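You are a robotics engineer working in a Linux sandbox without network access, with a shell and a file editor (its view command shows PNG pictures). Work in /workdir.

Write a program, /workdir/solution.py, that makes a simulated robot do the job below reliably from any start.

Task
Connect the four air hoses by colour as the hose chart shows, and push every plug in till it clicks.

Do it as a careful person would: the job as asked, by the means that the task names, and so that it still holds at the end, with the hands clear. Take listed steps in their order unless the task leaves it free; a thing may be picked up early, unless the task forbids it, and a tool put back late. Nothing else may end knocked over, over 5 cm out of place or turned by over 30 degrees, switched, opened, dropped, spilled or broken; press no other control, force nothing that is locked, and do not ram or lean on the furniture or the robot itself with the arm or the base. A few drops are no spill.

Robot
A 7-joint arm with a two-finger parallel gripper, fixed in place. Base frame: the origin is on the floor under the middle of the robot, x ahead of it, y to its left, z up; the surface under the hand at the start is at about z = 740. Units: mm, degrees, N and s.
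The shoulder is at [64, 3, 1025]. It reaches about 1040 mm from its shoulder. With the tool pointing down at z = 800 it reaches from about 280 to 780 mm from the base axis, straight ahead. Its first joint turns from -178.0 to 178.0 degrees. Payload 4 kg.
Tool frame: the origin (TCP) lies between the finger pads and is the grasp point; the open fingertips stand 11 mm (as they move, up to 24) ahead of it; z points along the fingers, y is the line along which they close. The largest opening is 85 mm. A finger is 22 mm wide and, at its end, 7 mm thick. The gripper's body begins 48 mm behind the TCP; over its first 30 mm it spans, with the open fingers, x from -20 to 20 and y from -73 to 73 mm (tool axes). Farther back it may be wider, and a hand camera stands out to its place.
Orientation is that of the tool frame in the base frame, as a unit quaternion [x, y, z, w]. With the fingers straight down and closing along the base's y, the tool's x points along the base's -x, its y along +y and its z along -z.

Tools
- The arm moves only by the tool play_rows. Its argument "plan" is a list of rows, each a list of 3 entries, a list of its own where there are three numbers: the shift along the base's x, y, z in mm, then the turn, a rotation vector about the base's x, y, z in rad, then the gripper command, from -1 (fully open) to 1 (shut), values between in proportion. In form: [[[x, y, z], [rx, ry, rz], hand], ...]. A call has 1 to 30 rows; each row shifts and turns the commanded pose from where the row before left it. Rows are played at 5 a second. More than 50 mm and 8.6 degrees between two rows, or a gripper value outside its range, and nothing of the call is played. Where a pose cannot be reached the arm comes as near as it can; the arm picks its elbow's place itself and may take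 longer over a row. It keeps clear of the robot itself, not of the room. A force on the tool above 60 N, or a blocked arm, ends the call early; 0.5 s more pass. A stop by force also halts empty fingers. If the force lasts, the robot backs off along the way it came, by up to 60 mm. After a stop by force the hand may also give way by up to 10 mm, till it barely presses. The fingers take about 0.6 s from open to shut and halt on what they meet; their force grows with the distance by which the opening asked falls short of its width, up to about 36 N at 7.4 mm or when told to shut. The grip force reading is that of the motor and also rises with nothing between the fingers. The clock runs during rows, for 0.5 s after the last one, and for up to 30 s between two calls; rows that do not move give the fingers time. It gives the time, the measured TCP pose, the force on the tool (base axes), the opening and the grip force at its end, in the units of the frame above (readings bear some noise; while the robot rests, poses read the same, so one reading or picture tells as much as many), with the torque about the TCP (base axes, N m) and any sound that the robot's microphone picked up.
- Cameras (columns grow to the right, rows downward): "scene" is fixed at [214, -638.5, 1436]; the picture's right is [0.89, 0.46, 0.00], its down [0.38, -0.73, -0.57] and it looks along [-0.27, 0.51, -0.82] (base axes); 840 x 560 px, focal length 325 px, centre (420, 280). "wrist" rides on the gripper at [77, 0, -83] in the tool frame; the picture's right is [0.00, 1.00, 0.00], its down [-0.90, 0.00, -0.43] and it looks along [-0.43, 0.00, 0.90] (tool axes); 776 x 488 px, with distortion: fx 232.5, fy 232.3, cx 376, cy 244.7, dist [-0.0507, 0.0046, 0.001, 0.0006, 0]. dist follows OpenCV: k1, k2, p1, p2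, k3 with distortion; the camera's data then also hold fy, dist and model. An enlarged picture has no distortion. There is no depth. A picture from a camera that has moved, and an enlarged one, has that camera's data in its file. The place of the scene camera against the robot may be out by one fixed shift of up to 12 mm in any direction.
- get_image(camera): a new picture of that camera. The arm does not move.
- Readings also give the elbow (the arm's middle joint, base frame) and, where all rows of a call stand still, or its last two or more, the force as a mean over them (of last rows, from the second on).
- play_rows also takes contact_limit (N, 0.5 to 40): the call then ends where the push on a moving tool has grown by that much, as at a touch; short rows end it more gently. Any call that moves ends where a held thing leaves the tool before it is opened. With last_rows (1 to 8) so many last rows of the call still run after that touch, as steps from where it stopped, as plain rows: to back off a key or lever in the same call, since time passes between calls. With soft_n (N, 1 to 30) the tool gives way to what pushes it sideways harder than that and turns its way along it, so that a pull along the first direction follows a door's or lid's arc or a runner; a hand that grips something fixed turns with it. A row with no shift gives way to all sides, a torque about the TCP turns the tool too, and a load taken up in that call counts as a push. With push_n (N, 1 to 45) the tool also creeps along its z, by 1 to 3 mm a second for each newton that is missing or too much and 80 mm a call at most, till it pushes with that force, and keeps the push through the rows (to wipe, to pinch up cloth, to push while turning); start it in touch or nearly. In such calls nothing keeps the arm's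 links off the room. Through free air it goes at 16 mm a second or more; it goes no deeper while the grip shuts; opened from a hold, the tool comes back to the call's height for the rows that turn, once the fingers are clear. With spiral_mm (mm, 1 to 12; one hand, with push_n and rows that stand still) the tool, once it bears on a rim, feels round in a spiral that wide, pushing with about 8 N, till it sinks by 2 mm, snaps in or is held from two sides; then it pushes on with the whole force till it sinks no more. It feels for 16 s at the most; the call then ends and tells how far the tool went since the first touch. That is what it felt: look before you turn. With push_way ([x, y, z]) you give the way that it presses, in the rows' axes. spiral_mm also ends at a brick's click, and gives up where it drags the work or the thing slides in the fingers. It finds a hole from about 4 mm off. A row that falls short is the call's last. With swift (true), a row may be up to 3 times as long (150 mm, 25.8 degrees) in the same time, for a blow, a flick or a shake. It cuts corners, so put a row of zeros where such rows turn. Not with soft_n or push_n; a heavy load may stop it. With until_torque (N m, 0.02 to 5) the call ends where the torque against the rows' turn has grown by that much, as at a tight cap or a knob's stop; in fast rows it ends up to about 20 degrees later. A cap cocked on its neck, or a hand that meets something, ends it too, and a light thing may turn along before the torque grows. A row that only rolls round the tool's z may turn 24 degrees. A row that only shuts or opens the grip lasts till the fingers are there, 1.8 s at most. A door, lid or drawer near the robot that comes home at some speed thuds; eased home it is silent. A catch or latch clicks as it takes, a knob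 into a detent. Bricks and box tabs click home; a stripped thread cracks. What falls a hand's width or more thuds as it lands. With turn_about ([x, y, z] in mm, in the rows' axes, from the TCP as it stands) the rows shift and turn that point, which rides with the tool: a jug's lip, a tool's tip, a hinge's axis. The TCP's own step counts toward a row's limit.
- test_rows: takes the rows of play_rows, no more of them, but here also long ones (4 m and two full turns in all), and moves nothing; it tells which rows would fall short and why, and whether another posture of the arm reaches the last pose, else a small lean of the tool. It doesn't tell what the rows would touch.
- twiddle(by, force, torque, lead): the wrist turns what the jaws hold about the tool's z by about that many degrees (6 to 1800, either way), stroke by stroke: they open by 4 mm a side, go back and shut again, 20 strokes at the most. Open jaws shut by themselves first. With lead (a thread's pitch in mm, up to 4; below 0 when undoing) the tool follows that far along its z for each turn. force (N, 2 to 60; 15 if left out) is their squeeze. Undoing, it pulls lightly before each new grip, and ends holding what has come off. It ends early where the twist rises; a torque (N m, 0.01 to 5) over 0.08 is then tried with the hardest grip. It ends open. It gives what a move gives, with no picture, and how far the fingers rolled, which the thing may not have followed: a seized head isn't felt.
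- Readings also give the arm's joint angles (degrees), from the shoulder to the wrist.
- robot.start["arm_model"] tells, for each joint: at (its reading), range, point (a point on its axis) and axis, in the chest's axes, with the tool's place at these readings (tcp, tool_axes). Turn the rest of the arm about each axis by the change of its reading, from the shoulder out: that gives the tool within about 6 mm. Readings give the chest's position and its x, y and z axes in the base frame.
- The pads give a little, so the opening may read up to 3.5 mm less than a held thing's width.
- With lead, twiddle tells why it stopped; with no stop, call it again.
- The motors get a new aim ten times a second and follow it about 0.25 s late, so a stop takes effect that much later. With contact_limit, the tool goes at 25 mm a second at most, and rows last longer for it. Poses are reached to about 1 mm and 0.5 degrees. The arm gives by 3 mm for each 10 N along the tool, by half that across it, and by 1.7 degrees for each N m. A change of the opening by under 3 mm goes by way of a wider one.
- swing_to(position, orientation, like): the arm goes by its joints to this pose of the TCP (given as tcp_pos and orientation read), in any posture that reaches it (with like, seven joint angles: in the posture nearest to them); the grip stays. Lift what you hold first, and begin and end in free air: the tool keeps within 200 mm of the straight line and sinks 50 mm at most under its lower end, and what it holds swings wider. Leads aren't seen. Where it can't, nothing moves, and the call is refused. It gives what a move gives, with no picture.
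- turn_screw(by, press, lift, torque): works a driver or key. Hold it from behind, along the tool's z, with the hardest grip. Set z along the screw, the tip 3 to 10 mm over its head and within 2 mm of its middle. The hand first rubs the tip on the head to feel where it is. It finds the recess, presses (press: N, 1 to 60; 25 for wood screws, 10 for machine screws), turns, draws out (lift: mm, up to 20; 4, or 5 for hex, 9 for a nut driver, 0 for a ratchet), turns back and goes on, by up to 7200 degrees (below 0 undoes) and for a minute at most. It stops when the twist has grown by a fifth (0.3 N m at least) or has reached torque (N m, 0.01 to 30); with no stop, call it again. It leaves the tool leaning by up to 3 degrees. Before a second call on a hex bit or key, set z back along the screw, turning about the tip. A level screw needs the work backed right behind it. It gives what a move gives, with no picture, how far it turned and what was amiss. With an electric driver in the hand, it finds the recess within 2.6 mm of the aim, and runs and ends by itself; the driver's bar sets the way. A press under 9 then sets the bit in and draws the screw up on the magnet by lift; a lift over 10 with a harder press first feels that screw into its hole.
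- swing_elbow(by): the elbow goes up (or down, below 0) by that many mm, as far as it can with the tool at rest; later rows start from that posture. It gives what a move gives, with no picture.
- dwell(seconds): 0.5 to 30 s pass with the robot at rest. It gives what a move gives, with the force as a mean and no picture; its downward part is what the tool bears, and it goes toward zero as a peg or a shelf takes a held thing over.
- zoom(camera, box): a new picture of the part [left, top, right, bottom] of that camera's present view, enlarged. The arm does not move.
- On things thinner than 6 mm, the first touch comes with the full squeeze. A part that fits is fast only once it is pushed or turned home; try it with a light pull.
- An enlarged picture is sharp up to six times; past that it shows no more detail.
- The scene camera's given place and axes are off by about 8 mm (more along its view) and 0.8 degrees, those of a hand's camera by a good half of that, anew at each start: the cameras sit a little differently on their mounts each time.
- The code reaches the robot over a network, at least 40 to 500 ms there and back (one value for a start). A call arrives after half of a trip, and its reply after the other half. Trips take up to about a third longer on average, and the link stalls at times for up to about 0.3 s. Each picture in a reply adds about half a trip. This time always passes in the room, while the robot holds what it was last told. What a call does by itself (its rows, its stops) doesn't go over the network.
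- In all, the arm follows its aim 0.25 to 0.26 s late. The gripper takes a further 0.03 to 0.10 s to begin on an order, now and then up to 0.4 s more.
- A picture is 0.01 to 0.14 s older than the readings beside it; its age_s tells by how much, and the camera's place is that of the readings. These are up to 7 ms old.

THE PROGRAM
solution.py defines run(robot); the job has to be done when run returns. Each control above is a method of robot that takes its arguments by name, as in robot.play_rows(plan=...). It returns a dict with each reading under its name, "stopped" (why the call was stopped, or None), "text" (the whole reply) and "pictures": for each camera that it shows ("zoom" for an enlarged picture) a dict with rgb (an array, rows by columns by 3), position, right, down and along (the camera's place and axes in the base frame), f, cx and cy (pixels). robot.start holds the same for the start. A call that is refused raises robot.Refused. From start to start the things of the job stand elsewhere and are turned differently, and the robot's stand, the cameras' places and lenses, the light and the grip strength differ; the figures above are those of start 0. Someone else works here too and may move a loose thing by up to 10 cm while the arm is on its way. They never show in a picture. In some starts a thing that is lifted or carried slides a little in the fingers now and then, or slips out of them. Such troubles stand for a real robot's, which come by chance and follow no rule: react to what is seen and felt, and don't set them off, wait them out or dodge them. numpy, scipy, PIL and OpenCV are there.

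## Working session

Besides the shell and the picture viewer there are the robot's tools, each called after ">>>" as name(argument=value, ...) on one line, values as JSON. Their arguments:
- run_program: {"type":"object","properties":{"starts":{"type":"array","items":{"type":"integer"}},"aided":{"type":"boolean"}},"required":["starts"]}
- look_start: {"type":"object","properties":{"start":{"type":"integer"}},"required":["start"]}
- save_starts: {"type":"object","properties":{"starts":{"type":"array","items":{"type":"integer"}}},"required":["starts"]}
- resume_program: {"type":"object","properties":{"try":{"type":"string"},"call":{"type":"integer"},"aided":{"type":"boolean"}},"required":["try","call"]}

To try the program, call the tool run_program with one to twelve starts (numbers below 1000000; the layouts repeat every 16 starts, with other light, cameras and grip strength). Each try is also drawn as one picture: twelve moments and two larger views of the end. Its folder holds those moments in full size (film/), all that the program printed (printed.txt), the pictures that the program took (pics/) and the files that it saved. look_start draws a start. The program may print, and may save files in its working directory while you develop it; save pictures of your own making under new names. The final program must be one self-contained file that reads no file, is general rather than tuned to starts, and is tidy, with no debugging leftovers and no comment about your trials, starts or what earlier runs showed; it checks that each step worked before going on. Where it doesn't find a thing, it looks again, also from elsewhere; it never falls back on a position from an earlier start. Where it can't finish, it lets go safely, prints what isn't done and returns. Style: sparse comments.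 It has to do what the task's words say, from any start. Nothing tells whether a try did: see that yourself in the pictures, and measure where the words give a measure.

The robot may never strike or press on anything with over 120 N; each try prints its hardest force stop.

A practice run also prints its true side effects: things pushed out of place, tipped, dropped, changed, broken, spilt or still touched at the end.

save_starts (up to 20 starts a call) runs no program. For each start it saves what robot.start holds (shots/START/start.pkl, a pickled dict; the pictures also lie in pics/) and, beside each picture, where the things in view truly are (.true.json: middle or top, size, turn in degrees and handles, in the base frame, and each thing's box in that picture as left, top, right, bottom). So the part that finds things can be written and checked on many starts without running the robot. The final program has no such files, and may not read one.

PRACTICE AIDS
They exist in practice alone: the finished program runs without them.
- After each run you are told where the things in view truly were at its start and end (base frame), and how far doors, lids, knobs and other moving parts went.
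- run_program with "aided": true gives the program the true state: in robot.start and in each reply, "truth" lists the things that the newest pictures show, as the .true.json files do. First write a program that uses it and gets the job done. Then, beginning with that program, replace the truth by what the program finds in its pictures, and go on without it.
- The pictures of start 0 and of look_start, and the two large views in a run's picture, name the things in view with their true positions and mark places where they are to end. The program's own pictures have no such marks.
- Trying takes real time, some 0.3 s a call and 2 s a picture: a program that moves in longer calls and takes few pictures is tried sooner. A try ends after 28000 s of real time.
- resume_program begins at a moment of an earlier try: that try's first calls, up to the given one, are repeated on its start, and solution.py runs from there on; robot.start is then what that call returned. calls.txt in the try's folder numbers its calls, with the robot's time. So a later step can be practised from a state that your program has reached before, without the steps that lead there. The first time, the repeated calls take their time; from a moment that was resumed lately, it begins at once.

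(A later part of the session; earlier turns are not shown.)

```bash
cd /workdir && cat src/d_sight.py
```

```text
def tint_map(rgb, colour, table):
    """Like colourness; black also takes in its grey glare, judged against the `table` pixels."""
    if colour != "black" or table.sum() < 50:
        return colourness(rgb, colour)
    ground, light = np.median(rgb[table], 0) + 8, rgb.astype(np.float32) + 8
    bluer = light[..., 2] / light[..., 0] * ground[0] / ground[2]
    glare = colourness(rgb, colour, 0.75 * ground.max()) * ramp(bluer, 1.06, 1.15)
    return np.maximum(colourness(rgb, colour, 0.47 * ground.max()), glare).astype(np.float32)


def plug_spots(view, colour, world, hide_blocks):
    """Rough plugs of this colour that the view shows, as if they lay on the table."""
    points = grid(flat(world.middle) + UP * (world.table + 8), world.right, world.back, 700, 420, 1.5)
    shown = view.sees(points, world.chart_boxes[:1] + world.boxes * hide_blocks)
    tint = tint_map(view.cut(points), colour, shown & (dist(points, world.middle) < 330))
    tint = np.where(shown, tint, np.float32(0.25 if colour == "black" else 0))
    x, y = np.meshgrid(np.arange(-15, 16) * 1.5, np.arange(15, -16, -1) * 1.5)
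    angles, scores = np.arange(0, 180, 15.), []
    for a in np.radians(angles):
        s, t = abs(x * np.cos(a) + y * np.sin(a)), abs(y * np.cos(a) - x * np.sin(a))
        inside = (s < 11) & (t < 6.5)
        around = ((s < 12) & (t > 10) & (t < 15)) | ((s > 15) & (s < 21) & (t < 9))
        kernel = inside / inside.sum() - 1.2 * around / around.sum()
        scores.append(cv2.filter2D(tint, -1, kernel.astype(np.float32)))
    score, angle = np.max(scores, 0), angles[np.argmax(scores, 0)]
    spots = []
    for r, c in zip(*peaks(score, 11, 0.33)):
        if all(dist(points[r, c], s.centre) > 12 for s in spots):
            spots.append(Plug(points[r, c], turn(UP, angle[r, c]) @ world.right, 0., score[r, c]))
    return spots


class Patch:
    """The part of a view round a plug, made ready for matching a model to it."""

    STEP, HALF = 0.25, 55.

    def __init__(self, view, centre, colour):
        self.eye, self.range = view.pos, dist(centre, view.pos)
        self.axes = frame(centre - view.pos, view.axes[:, 0])
        points = grid(centre, self.axes[:, 0], -self.axes[:, 1], self.HALF, self.HALF, self.STEP)
        rgb = view.cut(points)
        self.shown = cv2.erode(view.sees(points).astype(np.float32), np.ones((7, 7)))
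        self.tint = cv2.GaussianBlur(tint_map(rgb, colour, self.shown > 0), (0, 0), 0.8 / self.STEP)
        self.edges = []
        for blur in (1.1, 0.4):
            t = edge_tensor(rgb, blur / self.STEP)
            crest = cv2.dilate(t[..., 2], np.ones((int(3 * blur / self.STEP) | 1,) * 2))
            self.edges.append(t[..., :2] / (crest + (0.05 * self.STEP / blur) ** 2)[..., None])

    def locate(self, points):
        c = (points - self.eye) @ self.axes
        return (c[..., :2] * self.range / c[..., 2:] + self.HALF) / self.STEP

    def tint_match(self, centre, axis):
        side = unit(np.cross(axis, self.eye - centre))
        marks = np.array([(s, t, 1 / 9) for s in (-9, 0, 9) for t in (-5.5, 0, 5.5)]
                         + [(s, t, -1 / 10) for s in (-8, 0, 8) for t in (-11, 11)]
                         + [(s, t, -1 / 10) for s in (-18, 18) for t in (-6.5, 6.5)]
                         + [(s, 0, w) for s, w in ((-28, 0.15), (-33, 0.1), (30, -0.15), (35, -0.1))])
        uv = self.locate(centre[:, None] + marks[:, :1] * axis[:, None] + marks[:, 1:2] * side[:, None])
        shown = sample(self.shown, uv)
        return (sample(self.tint, uv) * shown + 0.4 * (1 - shown) * (marks[:, 2] > 0)) @ marks[:, 2]

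    def edge_match(self, centre, axis, roll, free, level, nose=True):
        sight = unit(self.eye - centre)[:, None]
        centre, axis = centre[:, None], axis[:, None]
        level_side = unit(np.cross(axis, free))
        a = np.radians(roll[:, None] + 60 * np.arange(6))[..., None]
        corner = np.cos(a) * level_side + np.sin(a) * np.cross(level_side, axis)
        following = np.roll(corner, -1, 1)
        front = np.sum((corner + following) * sight, -1) > 0
        towards = np.sum(axis * sight, -1)
        side = unit(np.cross(axis, sight))
        marks = []
        for s in (-9, -3, 3, 9):
            other = np.roll(front, 1, 1)
            marks.append((centre + s * axis + HEX_CORNER * corner, axis, (front ^ other) + 0.35 * (front & other)))
        for end in (-1, 1):
            other = end * towards > 0
            marks.append((centre + end * HEX_HALF * axis + HEX_CORNER * (corner + following) / 2,
                          following - corner, (front ^ other) + 0.7 * (front & other)))
        slant = np.sqrt(1 - towards ** 2) / np.maximum(abs(towards), 0.01)
        for tip, radius in [(FERRULE_END, FERRULE_RADIUS)] + [(NOSE_END, NOSE_RADIUS)] * nose:
            nearer, stem = tip * towards > 0, abs(tip) - HEX_HALF
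            for s, t in itertools.product((2, 6), (-1, 1)):
                marks.append((centre + (tip - s * np.sign(tip)) * axis + t * radius * side, axis,
                              0.7 * (nearer | ((stem - s) * slant > HEX_FLAT))))
            rim = np.cross(side, axis) * (radius * np.sign(-tip * towards))[..., None]
            marks.append((centre + tip * axis + rim, side, nearer | (stem * slant + radius > HEX_FLAT)))
        return self.agreement(marks, level)

    def align_on_port(self, top):
        """Move the camera so that a port's sleeve is where the picture shows it; returns how well it fits."""
        front = bearing(self.eye - top)
        shifts = grid(np.zeros(3), heading(front + 90), UP, 2, 2, 0.2).reshape(-1, 1, 3)
        rim, sides = heading(front + np.linspace(-60, 60, 7)), heading(front + np.array([-90, 90]))
        marks = [(top + shifts + radius * rim - UP * depth, np.cross(UP, rim), weight)
                 for radius, depth, weight in ((SLEEVE_RADIUS, SLEEVE_FOOT, 1.5), (COLLAR_RADIUS, COLLAR_FOOT, 0.5))]
        marks += [(top + shifts + SLEEVE_RADIUS * sides - UP * depth, UP, 1) for depth in (5, 8, 11)]
        fit = self.agreement(marks, 1)
        self.eye = self.eye - shifts[fit.argmax(), 0]
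        return fit.max()

    def agreement(self, marks, level):
        """How well the picture's edges follow the marks (places, directions, weights) of each candidate."""
        points = np.concatenate([m[0] for m in marks], 1)
        ways = np.concatenate([np.broadcast_to(m[1], m[0].shape) for m in marks], 1)
        weight = np.concatenate([np.broadcast_to(m[2], m[0].shape[:2]) for m in marks], 1)
        uv = self.locate(points)
        d = unit(self.locate(points + 0.1 * ways) - uv)
        t, shown = sample(self.edges[level], uv), sample(self.shown, uv)
        value = t[..., 0] * (d[..., 1] ** 2 - d[..., 0] ** 2) - 2 * t[..., 1] * d[..., 0] * d[..., 1]
        return np.sum((value * shown + 0.25 * (1 - shown)) * weight, 1) / weight.sum(1)


def climb(worth, spread, rounds, rng):
    """Search round zero for the highest worth, narrowing the spread round by round."""
    mean, cover = np.zeros(len(spread)), np.diag(np.square(spread))
    best, top = mean, -np.inf
    for _ in range(rounds):
        x = np.vstack([best, rng.multivariate_normal(mean, cover, 260)])
        value = worth(x)
        elite = x[np.argsort(-value)[:26]]
        best, top = elite[0], value.max()
        mean, cover = elite.mean(0), 0.75 * np.cov(elite.T) + 0.25 * cover
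    return best, top


def match_plug(patches, guess, spread):
    """Match the plug's model to the patches.

    `spread` is how far it may be off: along and across its axis, along the first line of sight
    (mm), in heading and in slope (degrees).
    """
    rng, ray = np.random.default_rng(0), unit(patches[0].eye - guess.centre)
    side = unit(np.cross(guess.free, guess.axis))

    def moved(x):
        centre = guess.centre + x[:, :3] @ np.array([guess.axis, side, ray])
        axis = unit(guess.axis + np.radians(x[:, 3:5]) @ np.array([side, np.cross(guess.axis, side)]))
        return centre, axis, guess.roll + x[:, 5]

    def worth(x, level, share):
        centre, axis, roll = moved(x)
        match = [p.edge_match(centre, axis, roll, guess.free, level) + share * p.tint_match(centre, axis)
                 for p in patches]
        return np.mean(match, 0) / (1 + share) + 0.012 * np.cos(np.radians(6 * x[:, 5]))

    best = climb(lambda x: worth(x, 0, 1), [*spread, 25], 9, rng)[0]
    x = best + np.array([[0, t * spread[1], 0, 0, 0, roll]
                         for t in np.linspace(-1, 1, 21) for roll in range(-30, 30, 5)])
    best = x[worth(x, 1, 0.3).argmax()]
    more, score = climb(lambda x: worth(best + x, 1, 0.3), [*np.minimum(spread, [0.5, 0.4, 1.5, 2, 4]), 6], 8, rng)
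    return Plug(*(v[0] for v in moved((best + more)[None])), score, guess.free)


def fit_plug(views, spot, colour, world):
    """The plug at a spot, lying on the table or, if the views show so, raised above it."""
    patches = [Patch(view, spot.centre, colour) for view in views]
    ray = patches[0].eye - spot.centre
    ray /= ray[2]
    low = spot.centre + ray * (world.table + HEX_FLAT - spot.centre[2])
    ends = [Plug(low, sign * unit(flat(spot.axis))) for sign in (1, -1)]
    lying = max((match_plug(patches, end, (3, 3, 0, 12, 0)) for end in ends), key=lambda p: p.score)
    if len(views) == 1:
        return lying
    tries = [(patches, lying._replace(centre=lying.centre + 2 * ray))]
    if lying.score < SURE:
        tries += [(patches, Plug(lying.centre + 6 * ray, unit(sign * lying.axis - 0.35 * UP))) for sign in (1, -1)]
        centres = low + np.arange(4, 150, 1.5)[:, None] * ray
        shown = [sample(tint_map(v.rgb, colour, v.unhidden() > 0), v.project(centres[:, None] + np.linspace(
            -7, 7, 5)[:, None] * spot.axis)).mean(1) for v in views[1:]]
        centre = centres[ndimage.gaussian_filter1d(np.mean(shown, 0), 2).argmax()]
        patches = [Patch(view, centre, colour) for view in views]
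        tries += [(patches, Plug(centre, unit(end.axis + slope * UP))) for end in ends for slope in (0, -0.7, 0.7)]
    raised = max((match_plug(*args, (2, 2, 4, 8, 14)) for args in tries), key=lambda p: p.score)
    higher = raised.centre[2] > world.table + HEX_FLAT + (4 if lying.score >= SURE else 1.5)
    return raised if higher and raised.score > lying.score + 0.03 else lying


def plug_rise(patches, top):
    """How far a plug in a port stands above its seat."""
    def worth(x):
        axis = unit(np.column_stack([np.radians(x[:, 1:3]), -np.ones(len(x))]))
        centre = top + flat(x[:, [4, 5, 5]]) - axis * (SEATED + x[:, :1])
        return np.mean([p.edge_match(centre, axis, x[:, 3], heading(0.), 1, False) for p in patches], 0)

    leans = np.linspace(-4, 4, 5)
    x = np.array(list(itertools.product(np.arange(-1, 4.5, 0.5), leans, leans, range(0, 60, 6), [0], [0])))
    best = x[worth(x).argmax()]
    more = climb(lambda x: worth(best + x), [0.3, 1, 1, 3, 0.4, 0.4], 6, np.random.default_rng(0))[0]
    return best[0] + more[0]


def levelled(rises):
    """The rises without the small error that the ports of one row share."""
    out = {}
    for row in (VALVE, GRIPPER + CYLINDER):
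        own = {name: rises[name] for name in row if name in rises}
        shared = np.clip(np.median(list(own.values()) or [0]), -0.35, 0.35)
        out.update({name: rise - shared for name, rise in own.items()})
    return out


def hose_beside(view, plug, opening):
    """Whether a hose lies so close beside a plug that the fingers would close on both."""
    across = unit(np.cross(plug.free, plug.axis))
    points = grid(plug.centre - 4 * (plug.axis + UP), plug.axis, across, 14, 30, 0.5)
    rgb, aside = view.cut(points), abs((points - plug.centre) @ across)
    beside = view.sees(points) & (aside > 9.5)
    tinted = np.max([excess(rgb, c) for c in COLOURS[:3]], 0) > 0.4
    black = tint_map(rgb, "black", beside & ~tinted) > 0.6
    hose = ndimage.binary_opening((tinted | black) & beside, np.ones((7, 7)))
    return np.sum(hose & (aside < opening / 2 - 1)) > 60


def hose_mask(view, colour):
    """The pixels that show a hose of this colour."""
    disc = cv2.getStructuringElement(cv2.MORPH_ELLIPSE, (15, 15))
    if colour == "black":
        light = view.rgb.max(2).astype(np.float32) + 8
        tinted = np.max([excess(view.rgb, c) for c in COLOURS[:3]], 0) > 0.17
        return (light < 0.66 * cv2.morphologyEx(light, cv2.MORPH_CLOSE, disc)) & ~tinted & (light < 125)
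    more = cv2.GaussianBlur(excess(view.rgb, colour), (0, 0), 0.6)
    return (more > 0.1) & (cv2.morphologyEx(more, cv2.MORPH_TOPHAT, disc) > 0.11)


def trace_hose(views, colour, world):
    """Points in space at which the views agree on a hose of this colour."""
    masks = [hose_mask(view, colour) for view in views]
    clear = [view.unhidden(world.chart_boxes[:1]) for view in views]
    apart = [cv2.distanceTransform((~mask).astype(np.uint8), cv2.DIST_L2, 3) for mask in masks]
    heights, found = world.table + np.arange(2, 330, 2.), [np.zeros((0, 3))]
    for i, view in enumerate(views):
        inside = cv2.distanceTransform((masks[i] & (clear[i] > 0)).astype(np.uint8), cv2.DIST_L2, 3)
        rows, cols = np.nonzero((inside > 0) & (inside >= cv2.dilate(inside, np.ones((3, 3))) - 0.4))
        rays = view.rays(np.column_stack([cols, rows]))
        rays = rays[rays[:, 2] < -0.3][::1 + len(rows) // 5000]
        if not len(rays):
            continue
        points = view.pos + rays[:, None] * ((heights - view.pos[2]) / rays[:, 2:])[..., None]
        misfit, witnesses = np.zeros(points.shape[:2]), 0
        for j in set(range(len(views))) - {i}:
            uv = views[j].project(points)
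            shown = (sample(clear[j], uv) > 0) & (views[j].depth(points) > 60)
            misfit += np.where(shown, np.minimum(sample(apart[j], uv), 6), 1.4)
            witnesses = witnesses + shown
        misfit += 9 * (witnesses == 0) + (heights > world.table + 8) * 0.7 + (heights - world.table) / 900
        points = points[np.arange(len(points)), misfit.argmin(1)]
        sure = np.take_along_axis(witnesses, misfit.argmin(1)[:, None], 1)[:, 0] > 1
        found.append(points[(misfit.min(1) < 2.6) & (sure | (points[:, 2] < world.table + 8))])
    points = np.vstack(found)
    points = points[dist(flat(points), flat(world.middle)) < 650]
    solid = world.gap(np.column_stack([points, np.zeros(len(points))]), table=False)
    points = points[solid > (9 if colour == "black" else 0)]
    if not len(points):
        return points
    tree = cKDTree(points)
    _, part = connected_components(tree.sparse_distance_matrix(tree, 10), directed=False)
    parts = [points[part == k] for k in np.flatnonzero(np.bincount(part) >= 8)]
    parts = [p for p in parts if p[:, 2].min() < world.table + 125]
    if colour == "black":
        parts = [p for p in parts if p[:, 2].min() < world.table + 12 or np.ptp(p, axis=0).max() > 45]
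    return np.vstack([points[:0]] + parts)


def hose_line(points, start):
    """The course of a traced hose from one of its ends, in steps of 5 mm."""
    nodes = np.vstack([start, np.unique(np.round(points / 4), axis=0) * 4])
    hops = dist(nodes[:, None], nodes)
    cost, before = dijkstra(hops * (1 + hops / 12) * (hops < 75), indices=0, return_predecessors=True)
    length, shown = np.zeros(len(nodes)), np.zeros(len(nodes))
    for i in np.argsort(cost)[1:np.isfinite(cost).sum()]:
        hop = hops[i, before[i]]
        length[i], shown[i] = length[before[i]] + hop, shown[before[i]] + min(hop, 20 - 0.5 * hop)
    path = [int(np.argmax(shown * (length < 520)))]
    while path[-1]:
        path.append(before[path[-1]])
    marks = np.arange(0, length[path[0]] + 1, 5.)
    line = np.column_stack([np.interp(marks, length[path[::-1]], x) for x in nodes[path[::-1]].T])
    return ndimage.gaussian_filter1d(line, 1.2, axis=0, mode="nearest")


def hose_holds(line, points, world):
    """Places to take hold of a hose whose line begins at its loose plug."""
    holds = []
    for i in (5, 8, 11, 14, 18, 22, 27, 32, 38, 44):
        if i + 3 < len(line) and np.sum(dist(points, line[i]) < 7) >= 4:
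            axis, floor = unit(line[i - 3] - line[i + 3]), world.floor_under(line[i], 16)
            if line[i, 2] < floor + 9:
                axis = unit(flat(axis))
            if abs(axis[2]) < 0.8 and line[i, 2] > floor - 4:
                centre = np.r_[line[i, :2], max(line[i, 2] - 6, floor + 6.8)]
                holds.append(Plug(centre, axis, lead=5. * i - FERRULE_END))
    return holds
```

```bash
cd /workdir && cat src/e_plan.py
```

```text
def holding(lean, flip, back, skew=0):
    """A plug in the tool frame: its middle and axes (free side, across, nose).

    With `lean` 0 the fingers come square to its axis; with 55 they come from over its tail.
    `flip` says on which side the camera is, `back` how much nearer to the tail they grip,
    and `skew` how far the plug is turned out of the plane of the pads.
    """
    s, c = np.sin(np.radians(lean)), np.cos(np.radians(lean))
    nose, free = np.array([flip * c, 0, s]), np.array([flip * s, 0, -c])
    depth = FINGER_TIP * c + FINGER_HALF * abs(s) - 6
    return Pose((16 * s + back) * nose - depth * free, frame(turn(free, skew) @ nose, free))


def tool_for(hold, centre, axes):
    R = axes @ hold.R.T
    return Pose(centre - R @ hold.p, R)


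def axes_of(plug):
    return frame(plug.axis, plug.free)


def twisting(deg):
    """The cost of turning a held end by so much more than suits its hose."""
    return (deg / 80) ** 2


def taut_height(place, anchor):
    return anchor[2] + np.sqrt(np.maximum(TAUT ** 2 - dist(flat(place), flat(anchor)) ** 2, 0))


class Planner:
    """Chooses grips and ways; costs are about 1 for each thing that is a bit awkward."""

    # A plug for a port is gripped so far back that the fingers clear the port's rim.
    GRIPS = [(lean, flip, back) for lean, back in ((55, 0), (45, 2.5), (35, 4.5), (22, 4), (10, 3.5))
             for flip in (1, -1)]
    LOOSE_GRIPS = list(itertools.product((50, 30, 0, -25, -45), (1, -1), (0, 6, -4), (0,)))
    HOSE_GRIPS = list(itertools.product((0, 25, -25), (1, -1), (0,), (0,)))
    # These reach what lies crosswise at the edge of the arm's range.
    SKEW_GRIPS = list(itertools.product((20, -20, 35, -35), (1, -1), (0,), (40, -40)))

    def __init__(self, mover):
        self.mover, self.world = mover, mover.world
        self.failed, self.jammed, self.laid, self.hemmed = [], [], [], []

    def failures_near(self, place, reach):
        return sum(dist(centre, place) < reach for centre, _ in self.failed)

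    def is_hemmed(self, plug):
        return any(dist(centre, plug.centre) < 8 for centre in self.hemmed)

    def crowding(self, balls):
        """How deep the spheres press into hoses."""
        depth = np.maximum(6 - self.world.hose_gap(balls), 0)
        return np.sqrt(depth.max()) * 0.5 + depth.max(-1).mean() / 12

    def awkwardness(self, *poses):
        return np.mean([self.mover.postures(pose)[1].min(initial=np.inf) for pose in poses])

    def pick_cost(self, hold, opening, plug):
        world, pose = self.world, tool_for(hold, plug.centre, axes_of(plug))
        way = placed(hand_model(opening), pose) + np.outer([0, 15, 35, 70], [0, 0, 1, 0])[:, None]
        slack = 0 if plug.lead else np.clip(HEX_FLAT + 1 - world.room_at(plug.centre), 0, 4)
        room, height = world.gap(way, table=False) + slack, way[..., 2] - way[..., 3] - world.table
        pads, rest = room[:, :N_TIPS].min(), min(room[:, N_TIPS:].min(), height[:, N_TIPS:].min())
        if pads < 0.5 or rest < 2.5 or height.min() < -1.5:
            return np.inf
        closing = np.array([placed(hand_model(w)[:N_TIPS], pose) for w in np.linspace(8, opening, 4)])
        pinch = 7 * ramp(world.hose_gap(closing).min(), 4, 1)
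        tight = 2 * ramp(pads, 4, 0.5) + 2 * ramp(rest, 8, 2.5)
        return pinch + tight + self.crowding(way[:, N_TIPS:]) + self.awkwardness(pose, shifted(pose, 30 * UP))

    def picks(self, colour, plug, grips):
        """(cost, hold, opening) for each of the grips in which the plug can be taken."""
        self.world.mind_hoses(colour, plug)
        found = {}
        for grip in grips:
            hold, wider = holding(*grip), (grip in self.SKEW_GRIPS) * (6 if plug.lead else 14)
            cost, opening = min((self.pick_cost(hold, w + wider, plug) + (28 - w) / 6, w + wider) for w in (28, 22))
            cost += sum(1 + 2 * (angle_between(nose, hold.R[:, 2]) < 15)
                        for centre, nose in self.failed if dist(centre, plug.centre) < 15)
            if np.isfinite(cost):
                found[grip] = cost + 8 * self.is_hemmed(plug), hold, opening
        return found

    def seat(self, hold, name, yaw):
        return tool_for(hold, self.world.ports[name] + SEATED * UP, aimed(yaw, 0))

    def seat_cost(self, hold, name, yaw):
        pose = self.seat(hold, name, yaw)
        way = [shifted(pose, by) for by in (0, 25 * UP, 55 * UP, -20 * pose.R[:, 2], -40 * pose.R[:, 2])]
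        hand = placed(hand_model(26), stacked(way))
        room = self.world.gap(hand, skip=name).min()
        if room < 6:
            return np.inf
        tried = sum(2 * ramp(abs(wrap(yaw - before)), 50, 10) for port, before in self.jammed if port == name)
        return 2 * ramp(room, 13, 6) + tried + self.crowding(hand) + self.awkwardness(way[0], way[2], way[4])

    def seats(self, colour, name):
        """For each grip, (cost, yaw) of the ways to put a plug into a port."""
        self.world.mind_hoses(colour)
        found = {}
        for grip in self.GRIPS:
            costs = [(self.seat_cost(holding(*grip), name, yaw) + (55 - grip[0]) / 22, yaw)
                     for yaw in np.arange(0, 360, 10.)]
            found[grip] = sorted(c for c in costs if np.isfinite(c[0]))
        return found

    def way_up(self, pose, height, upright, first):
        """Poses that lead out by `first` and up to a height, with the tool turning upright or not."""
        (yaw, tilt), low = aim_of(pose.R), pose.p + first
        rise = max(height - low[2], 10)
        return [Pose(low, pose.R)] + [
            self.mover.arm.reachable(Pose(low + UP * rise * t, aimed(yaw, tilt * (1 - upright * t))))
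            for t in steps(max(rise, 3 * abs(tilt) * upright))]

    def way_across(self, a, b, swing, anchor):
        """Poses from a to b; past an anchor they rise to keep its hose taut, and turn with it."""
        t = np.linspace(0, 1, 200)
        yaw, tilt = aim_of(a.R)
        course = np.column_stack([np.linspace(a.p, b.p, 200), yaw + swing * t, tilt + (aim_of(b.R)[1] - tilt) * t])
        if anchor is not None:
            around = np.degrees(np.unwrap(np.radians(bearing(course[:, :3] - anchor))))
            course[:, 2] = np.maximum(course[:, 2], taut_height(course[:, :3], anchor))
            course[:, 3] += around - np.linspace(around[0], around[-1], 200)
        change = np.diff(course, axis=0)
        gone = np.r_[0, np.cumsum(np.maximum(dist(change[:, :3], 0), 3 * abs(change[:, 3:]).sum(1)))]
        picked = np.column_stack([np.interp(gone[-1] * steps(gone[-1]), gone, x) for x in course.T])
        return [self.mover.arm.reachable(Pose(row[:3], aimed(*row[3:]))) for row in picked]

    def departures(self, plug):
        """(cost, shift) of the ways to start along the table before a held end is lifted."""
        world = self.world
        if plug.lead:
            costs = (0, 0.4, 1.2)[::-1 if self.failures_near(plug.centre, 130) % 2 else 1]
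            return [(cost, world.outward(plug.centre) * far + 14 * UP) for cost, far in zip(costs, (110, 60, 0))]
        # A nose that may lie under something is drawn back first.
        return [(0, -15 * plug.axis * (world.room_at(plug.centre + NOSE_END * plug.axis) < 6))]

    def variants(self, move, start, anchor):
        """The ways to try for a move, the cheapest first."""
        extra = wrap(aim_of(move.end.R)[0] - aim_of(start.R)[0] - move.easy)
        extras = [extra] + [extra - 360 * np.sign(extra)] * int(abs(extra) > 120)
        if move.port is None:
            heights = [(abs(rise - 0.5 * move.plug.lead) / 150, rise, None) for rise in (30, 70, 120, 180)]
        else:
            heights = [(rise / 150 + 2 * (anchor is not None), rise, None) for rise in (100, 135, 175, 220)]
            heights += [(rise / 150, rise, anchor) for rise in (100, 175, 220) if anchor is not None]
        found = []
        for (high, rise, taut), x, (leave, first), a, b, side in itertools.product(
                heights, extras, self.departures(move.plug), (1, 0), (0, 1), (0, 1) if move.port else (0,)):
            cost = high + twisting(x) + leave + 0.1 * (1 - a + b) + 0.5 * side
            found.append((cost, rise, taut, x + move.easy, first, a, b, side))
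        return sorted(found, key=lambda variant: variant[0])

    def carry(self, colour, move, worst):
        """The best Way for a move that costs less than `worst`, or None."""
        world, plug, end, best = self.world, move.plug, move.end, None
        world.mind_hoses(colour)
        anchor, start = world.anchor(colour), tool_for(move.hold, plug.centre, axes_of(plug))
        model = np.vstack([hand_model(16), plug_model(move.hold.p, move.hold.R[:, 2])])
        aside = (end.R @ move.hold.R)[:, 0] * 60 - 18 * UP
        for cost, rise, taut, swing, first, upright_a, upright_b, side in self.variants(move, start, anchor):
            if cost + 0.8 > worst:
                break
            tops = [max(world.middle[2] + rise, 0 if taut is None else taut_height(pose.p, taut))
                    for pose in (start, end)]
            slide = between(start, shifted(start, first + 4 * UP))
            up = self.way_up(start, tops[0], upright_a, 30 * UP + first)
            down = self.way_up(end, tops[1], upright_b, 30 * UP + side * aside)[::-1]
            poses = up + self.way_across(up[-1], down[0], swing, taut) + down[1:] + [shifted(end, 12 * UP)] * side
            if len(slide) > 1 and world.gap(placed(model, stacked(slide)), table=False).min() < 2:
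                continue
            balls = placed(model, stacked(poses))
            room = world.gap(balls).min(1)
            if (room < np.minimum(12, min(room[0], room[-1]) - 1)).any():
                continue
            if anchor is not None:
                stretch = dist(balls[:, -1, :3], anchor).max()
                if stretch > max(TETHER - 0.8 * plug.lead, dist(plug.centre + 30 * UP, anchor) + 8):
                    continue
            cost += 2 * self.crowding(balls[len(up) - 1:-1] + [0, 0, 0, 8]) + ramp(room[1:-1].min(), 30, 12)
            poses = [*slide, *poses, end]
            run = cost + 0.8 < worst and self.mover.track(poses, self.mover.joints, 0.3)
            if run and cost + run[1] / 4 < worst:
                above = self.way_up(start, world.middle[2] + min(rise, 135), upright_a, 30 * UP)
                rising = self.mover.track(above, run[0][0], 6)
                if rising:
                    worst = cost + run[1] / 4
                    best = Way(worst, poses, run[0], (above[::-1], rising[0][::-1]))
        return best

    def best_move(self, colour, moves):
        best = None
        for k, move in enumerate(sorted(moves, key=lambda m: m.cost + m.twist)[:40]):
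            if best and (move.cost + move.twist + 1.2 > best.cost or k > 12):
                break
            way = self.carry(colour, move, best.cost - move.cost if best else np.inf)
            if way:
                best = move._replace(cost=move.cost + way.cost, way=way)
        return best

    def way_to_seated(self, name):
        """The best Way from free air to a grip on the plug in a port."""
        world, found = self.world, []
        world.mind_hoses(world.seated[name], Plug(world.ports[name] + SEATED * UP, -UP))
        height = world.top_near(world.ports[name], 250) + 50
        grips = sorted((self.seat_cost(holding(*grip), name, yaw), grip, yaw)
                       for grip in self.GRIPS for yaw in np.arange(0, 360, 10.))
        for (cost, grip, yaw), upright in itertools.product(grips[:30], (0, 1)):
            pose = self.seat(holding(*grip), name, yaw)
            poses = self.way_up(pose, height, upright, -40 * pose.R[:, 2])[::-1] + [pose]
            hand = placed(hand_model(26), stacked(poses))
            roomy = np.isfinite(cost) and world.gap(hand, skip=name).min() > 5
            run = roomy and self.mover.track(poses, self.mover.joints, 0.3)
            if run:
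                found.append(Way(cost + 3 * self.crowding(hand + [0, 0, 0, 6]) + run[1] / 4, poses, run[0], None))
        if not found:
            raise Trouble(f"the plug in port {name} cannot be reached")
        return min(found, key=lambda way: way.cost)

    def inner_side(self, colour, plug, others):
        """The level direction from a plug towards the other leg of its hose, or None."""
        across = np.cross(UP, plug.axis)
        points = [other.centre for other in others] or self.world.traces[colour]
        return across * np.sign(across @ (np.mean(points, 0) - plug.centre)) if len(points) else None

    def unwinding(self, colour, plug, place):
        """The turn about the upright after which a plug, brought to a place, points away from its anchor."""
        anchor, points = self.world.anchor(colour), self.world.traces[colour]
        away = bearing(plug.centre - anchor)
        turn_round = wrap(away - bearing(plug.axis))
        if abs(turn_round) > 120 and len(points):
            side = np.sign(np.cross(anchor - plug.centre, points.mean(0) - plug.centre)[2])
            turn_round -= 360 * side * (np.sign(turn_round) == side)
        return turn_round + wrap(bearing(place - anchor) - away)

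    def easy_swing(self, colour, plug, others, names):
        """The turn about the upright that suits the hose as the plug goes to the first of the free ports."""
        ports = [self.world.ports[name] for name in names]
        if len(ports) == 1:
            return self.unwinding(colour, plug, ports[0])
        # The hose's bend is to face the second port, and a little the side where its other end lies.
        inner = self.inner_side(colour, plug, others)
        facing = unit(ports[1] - ports[0]) + 0.6 * self.world.outward(plug.centre)
        return 0. if inner is None else wrap(bearing(facing) - bearing(inner))

    def direct(self, colour, plugs, names, seats):
        """The best move of a plug straight into the first port, or None; and what the port alone costs."""
        moves, least = [], np.inf
        for plug in plugs:
            others = [p for p in plugs if p is not plug]
            easy = self.easy_swing(colour, plug, others, names)
            left = sum(5 * ramp(self.world.room_at(p.centre), IN_THE_OPEN, 30) for p in others)
            picks = self.picks(colour, plug, self.GRIPS)
            for grip, ways in seats.items():
                ranked = sorted([(more, twisting(wrap(yaw - bearing(plug.axis) - easy)), yaw) for more, yaw in ways],
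                                key=lambda way: way[0] + way[1])
                for k, (more, twist, yaw) in enumerate(ranked[:9:2]):
                    least = min(least, more + twist)
                    if grip in picks:
                        cost, hold, opening = picks[grip]
                        end = shifted(self.seat(hold, names[0], yaw), HOVER * UP)
                        moves.append(Move(cost + more + left + k / 20, plug, hold, opening, end, easy, twist, names[0]))
        return self.best_move(colour, moves), least

    def crosses(self, colour, line):
        """Whether a line passes over a hose of another colour that has a loose end."""
        loose = [p for c, p in self.world.traces.items() if c != colour and len(p)
                 and list(self.world.seated.values()).count(c) < 2]
        return bool(loose) and cKDTree(flat(np.vstack(loose))).query(flat(line))[0].min() < 14

    def overhang(self, point):
        """How far a point is in front of the blocks, where the table may end."""
        return max((self.world.middle - point) @ self.world.back - 150, 0)

    def resting_places(self, colour, plug, others, port, seats):
        """(cost, plug) of places beside the blocks from which a plug goes easily into a port."""
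        world, places = self.world, []
        world.mind_hoses(colour)
        anchor = world.anchor(colour)
        own_side = world.outward(np.mean([p.centre for p in (plug, *others)], 0))
        for u, v in itertools.product((-390, -350, -310, -270, -230, 230, 270, 310, 350, 390), range(-140, 141, 40)):
            centre = flat(world.middle) + world.right * u + world.back * v + UP * (world.table + HEX_FLAT)
            cost = dist(centre, plug.centre) / 150 + 4 * ramp(world.room_at(centre), IN_THE_OPEN + 15, 55)
            if anchor is None:
                cost += 15 * (world.outward(centre) @ own_side < 0)
                cost += 1.5 * self.crosses(colour, np.linspace(plug.centre, centre, 30))
            else:
                if dist(centre, anchor) > TETHER - 35:
                    continue
                cost += 3 * self.crosses(colour, np.linspace(anchor, centre, 30)[6:])
                cost += 2 * ramp(dist(centre, anchor), 240, 120)
                cost += angle_between(flat(port - anchor), flat(centre - anchor)) / 120
            for other in others:
                cost += 4 * ramp((centre - other.centre) @ self.inner_side(colour, other, [plug]), 45, 0)
            for way in heading(np.arange(0, 360, 30.)):
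                around = np.array([[*(centre + s * way), 0] for s in (-60, -30, 0, 30)])
                more = 3 * ramp(world.hose_gap(around).min(), 40, 10)
                more += angle_between(way, flat(plug.axis)) / (60 if anchor is None else 200)
                more += sum(2 * ramp(dist(centre, tried.centre), 90, 40) * ramp(angle_between(way, tried.axis), 70, 30)
                            for tried in self.laid)
                if anchor is None:
                    more += (self.overhang(centre - 220 * way) / 90) ** 2
                else:
                    more += angle_between(way, flat(centre - anchor)) / 40
                if world.gap(around, table=False).min() > 25:
                    places.append((cost + more, Plug(centre, way)))
        ease = {grip: ways[0][0] for grip, ways in seats.items() if ways}
        grips, rated = sorted(ease, key=ease.get)[:7], []
        for cost, place in sorted(places, key=lambda p: p[0])[:60]:
            askew = [place._replace(axis=turn(UP, off) @ place.axis) for off in (-12, 12)]
            later = min([ease[grip] + max(self.pick_cost(holding(*grip), 28, p) for p in askew) for grip in grips],
                        default=0)
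            rated.append((cost + min(later, 12), place))
            if len(rated) >= 20 and min(r[0] for r in rated) < cost + 4:
                break
        rated.sort(key=lambda p: p[0])
        return [(cost - rated[0][0], place) for cost, place in rated[:8]]

    def shift(self, colour, holds, places):
        """The best way to take a plug, or its hose, and lay it at one of the places, or None."""
        moves = []
        for plug in holds:
            picks = self.picks(colour, plug, (self.HOSE_GRIPS if plug.lead else self.LOOSE_GRIPS) + self.SKEW_GRIPS)
            # A hose that is lifted by its middle can stay hanging on a finger.
            risk = plug.lead / 50 + 10 * ramp(plug.lead, 120, 200)
            picks = [(cost + risk + abs(lean) / 60 + abs(back) / 4 + abs(skew) / 16, hold, opening)
                     for (lean, _, back, skew), (cost, hold, opening) in picks.items()]
            self.world.mind_hoses(colour)
            for (cost, hold, opening), (more, place) in itertools.product(
                    sorted(picks, key=lambda p: p[0])[:6], places):
                centre = place.centre - 0.7 * plug.lead * place.axis
                place = place._replace(centre=centre + self.overhang(centre) * self.world.back)
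                more += self.pick_cost(hold, max(opening - 2, 26), place)
                anchor, easy = self.world.anchor(colour), wrap(bearing(place.axis) - bearing(plug.axis))
                if anchor is not None:
                    askew = wrap(bearing(place.axis) - bearing(place.centre - anchor))
                    easy = self.unwinding(colour, plug, place.centre) + askew
                if np.isfinite(more):
                    end = tool_for(hold, place.centre + 10 * UP, axes_of(place))
                    moves.append(Move(cost + more + abs(easy) / 150, plug, hold, opening, end, easy))
        return self.best_move(colour, moves)
```

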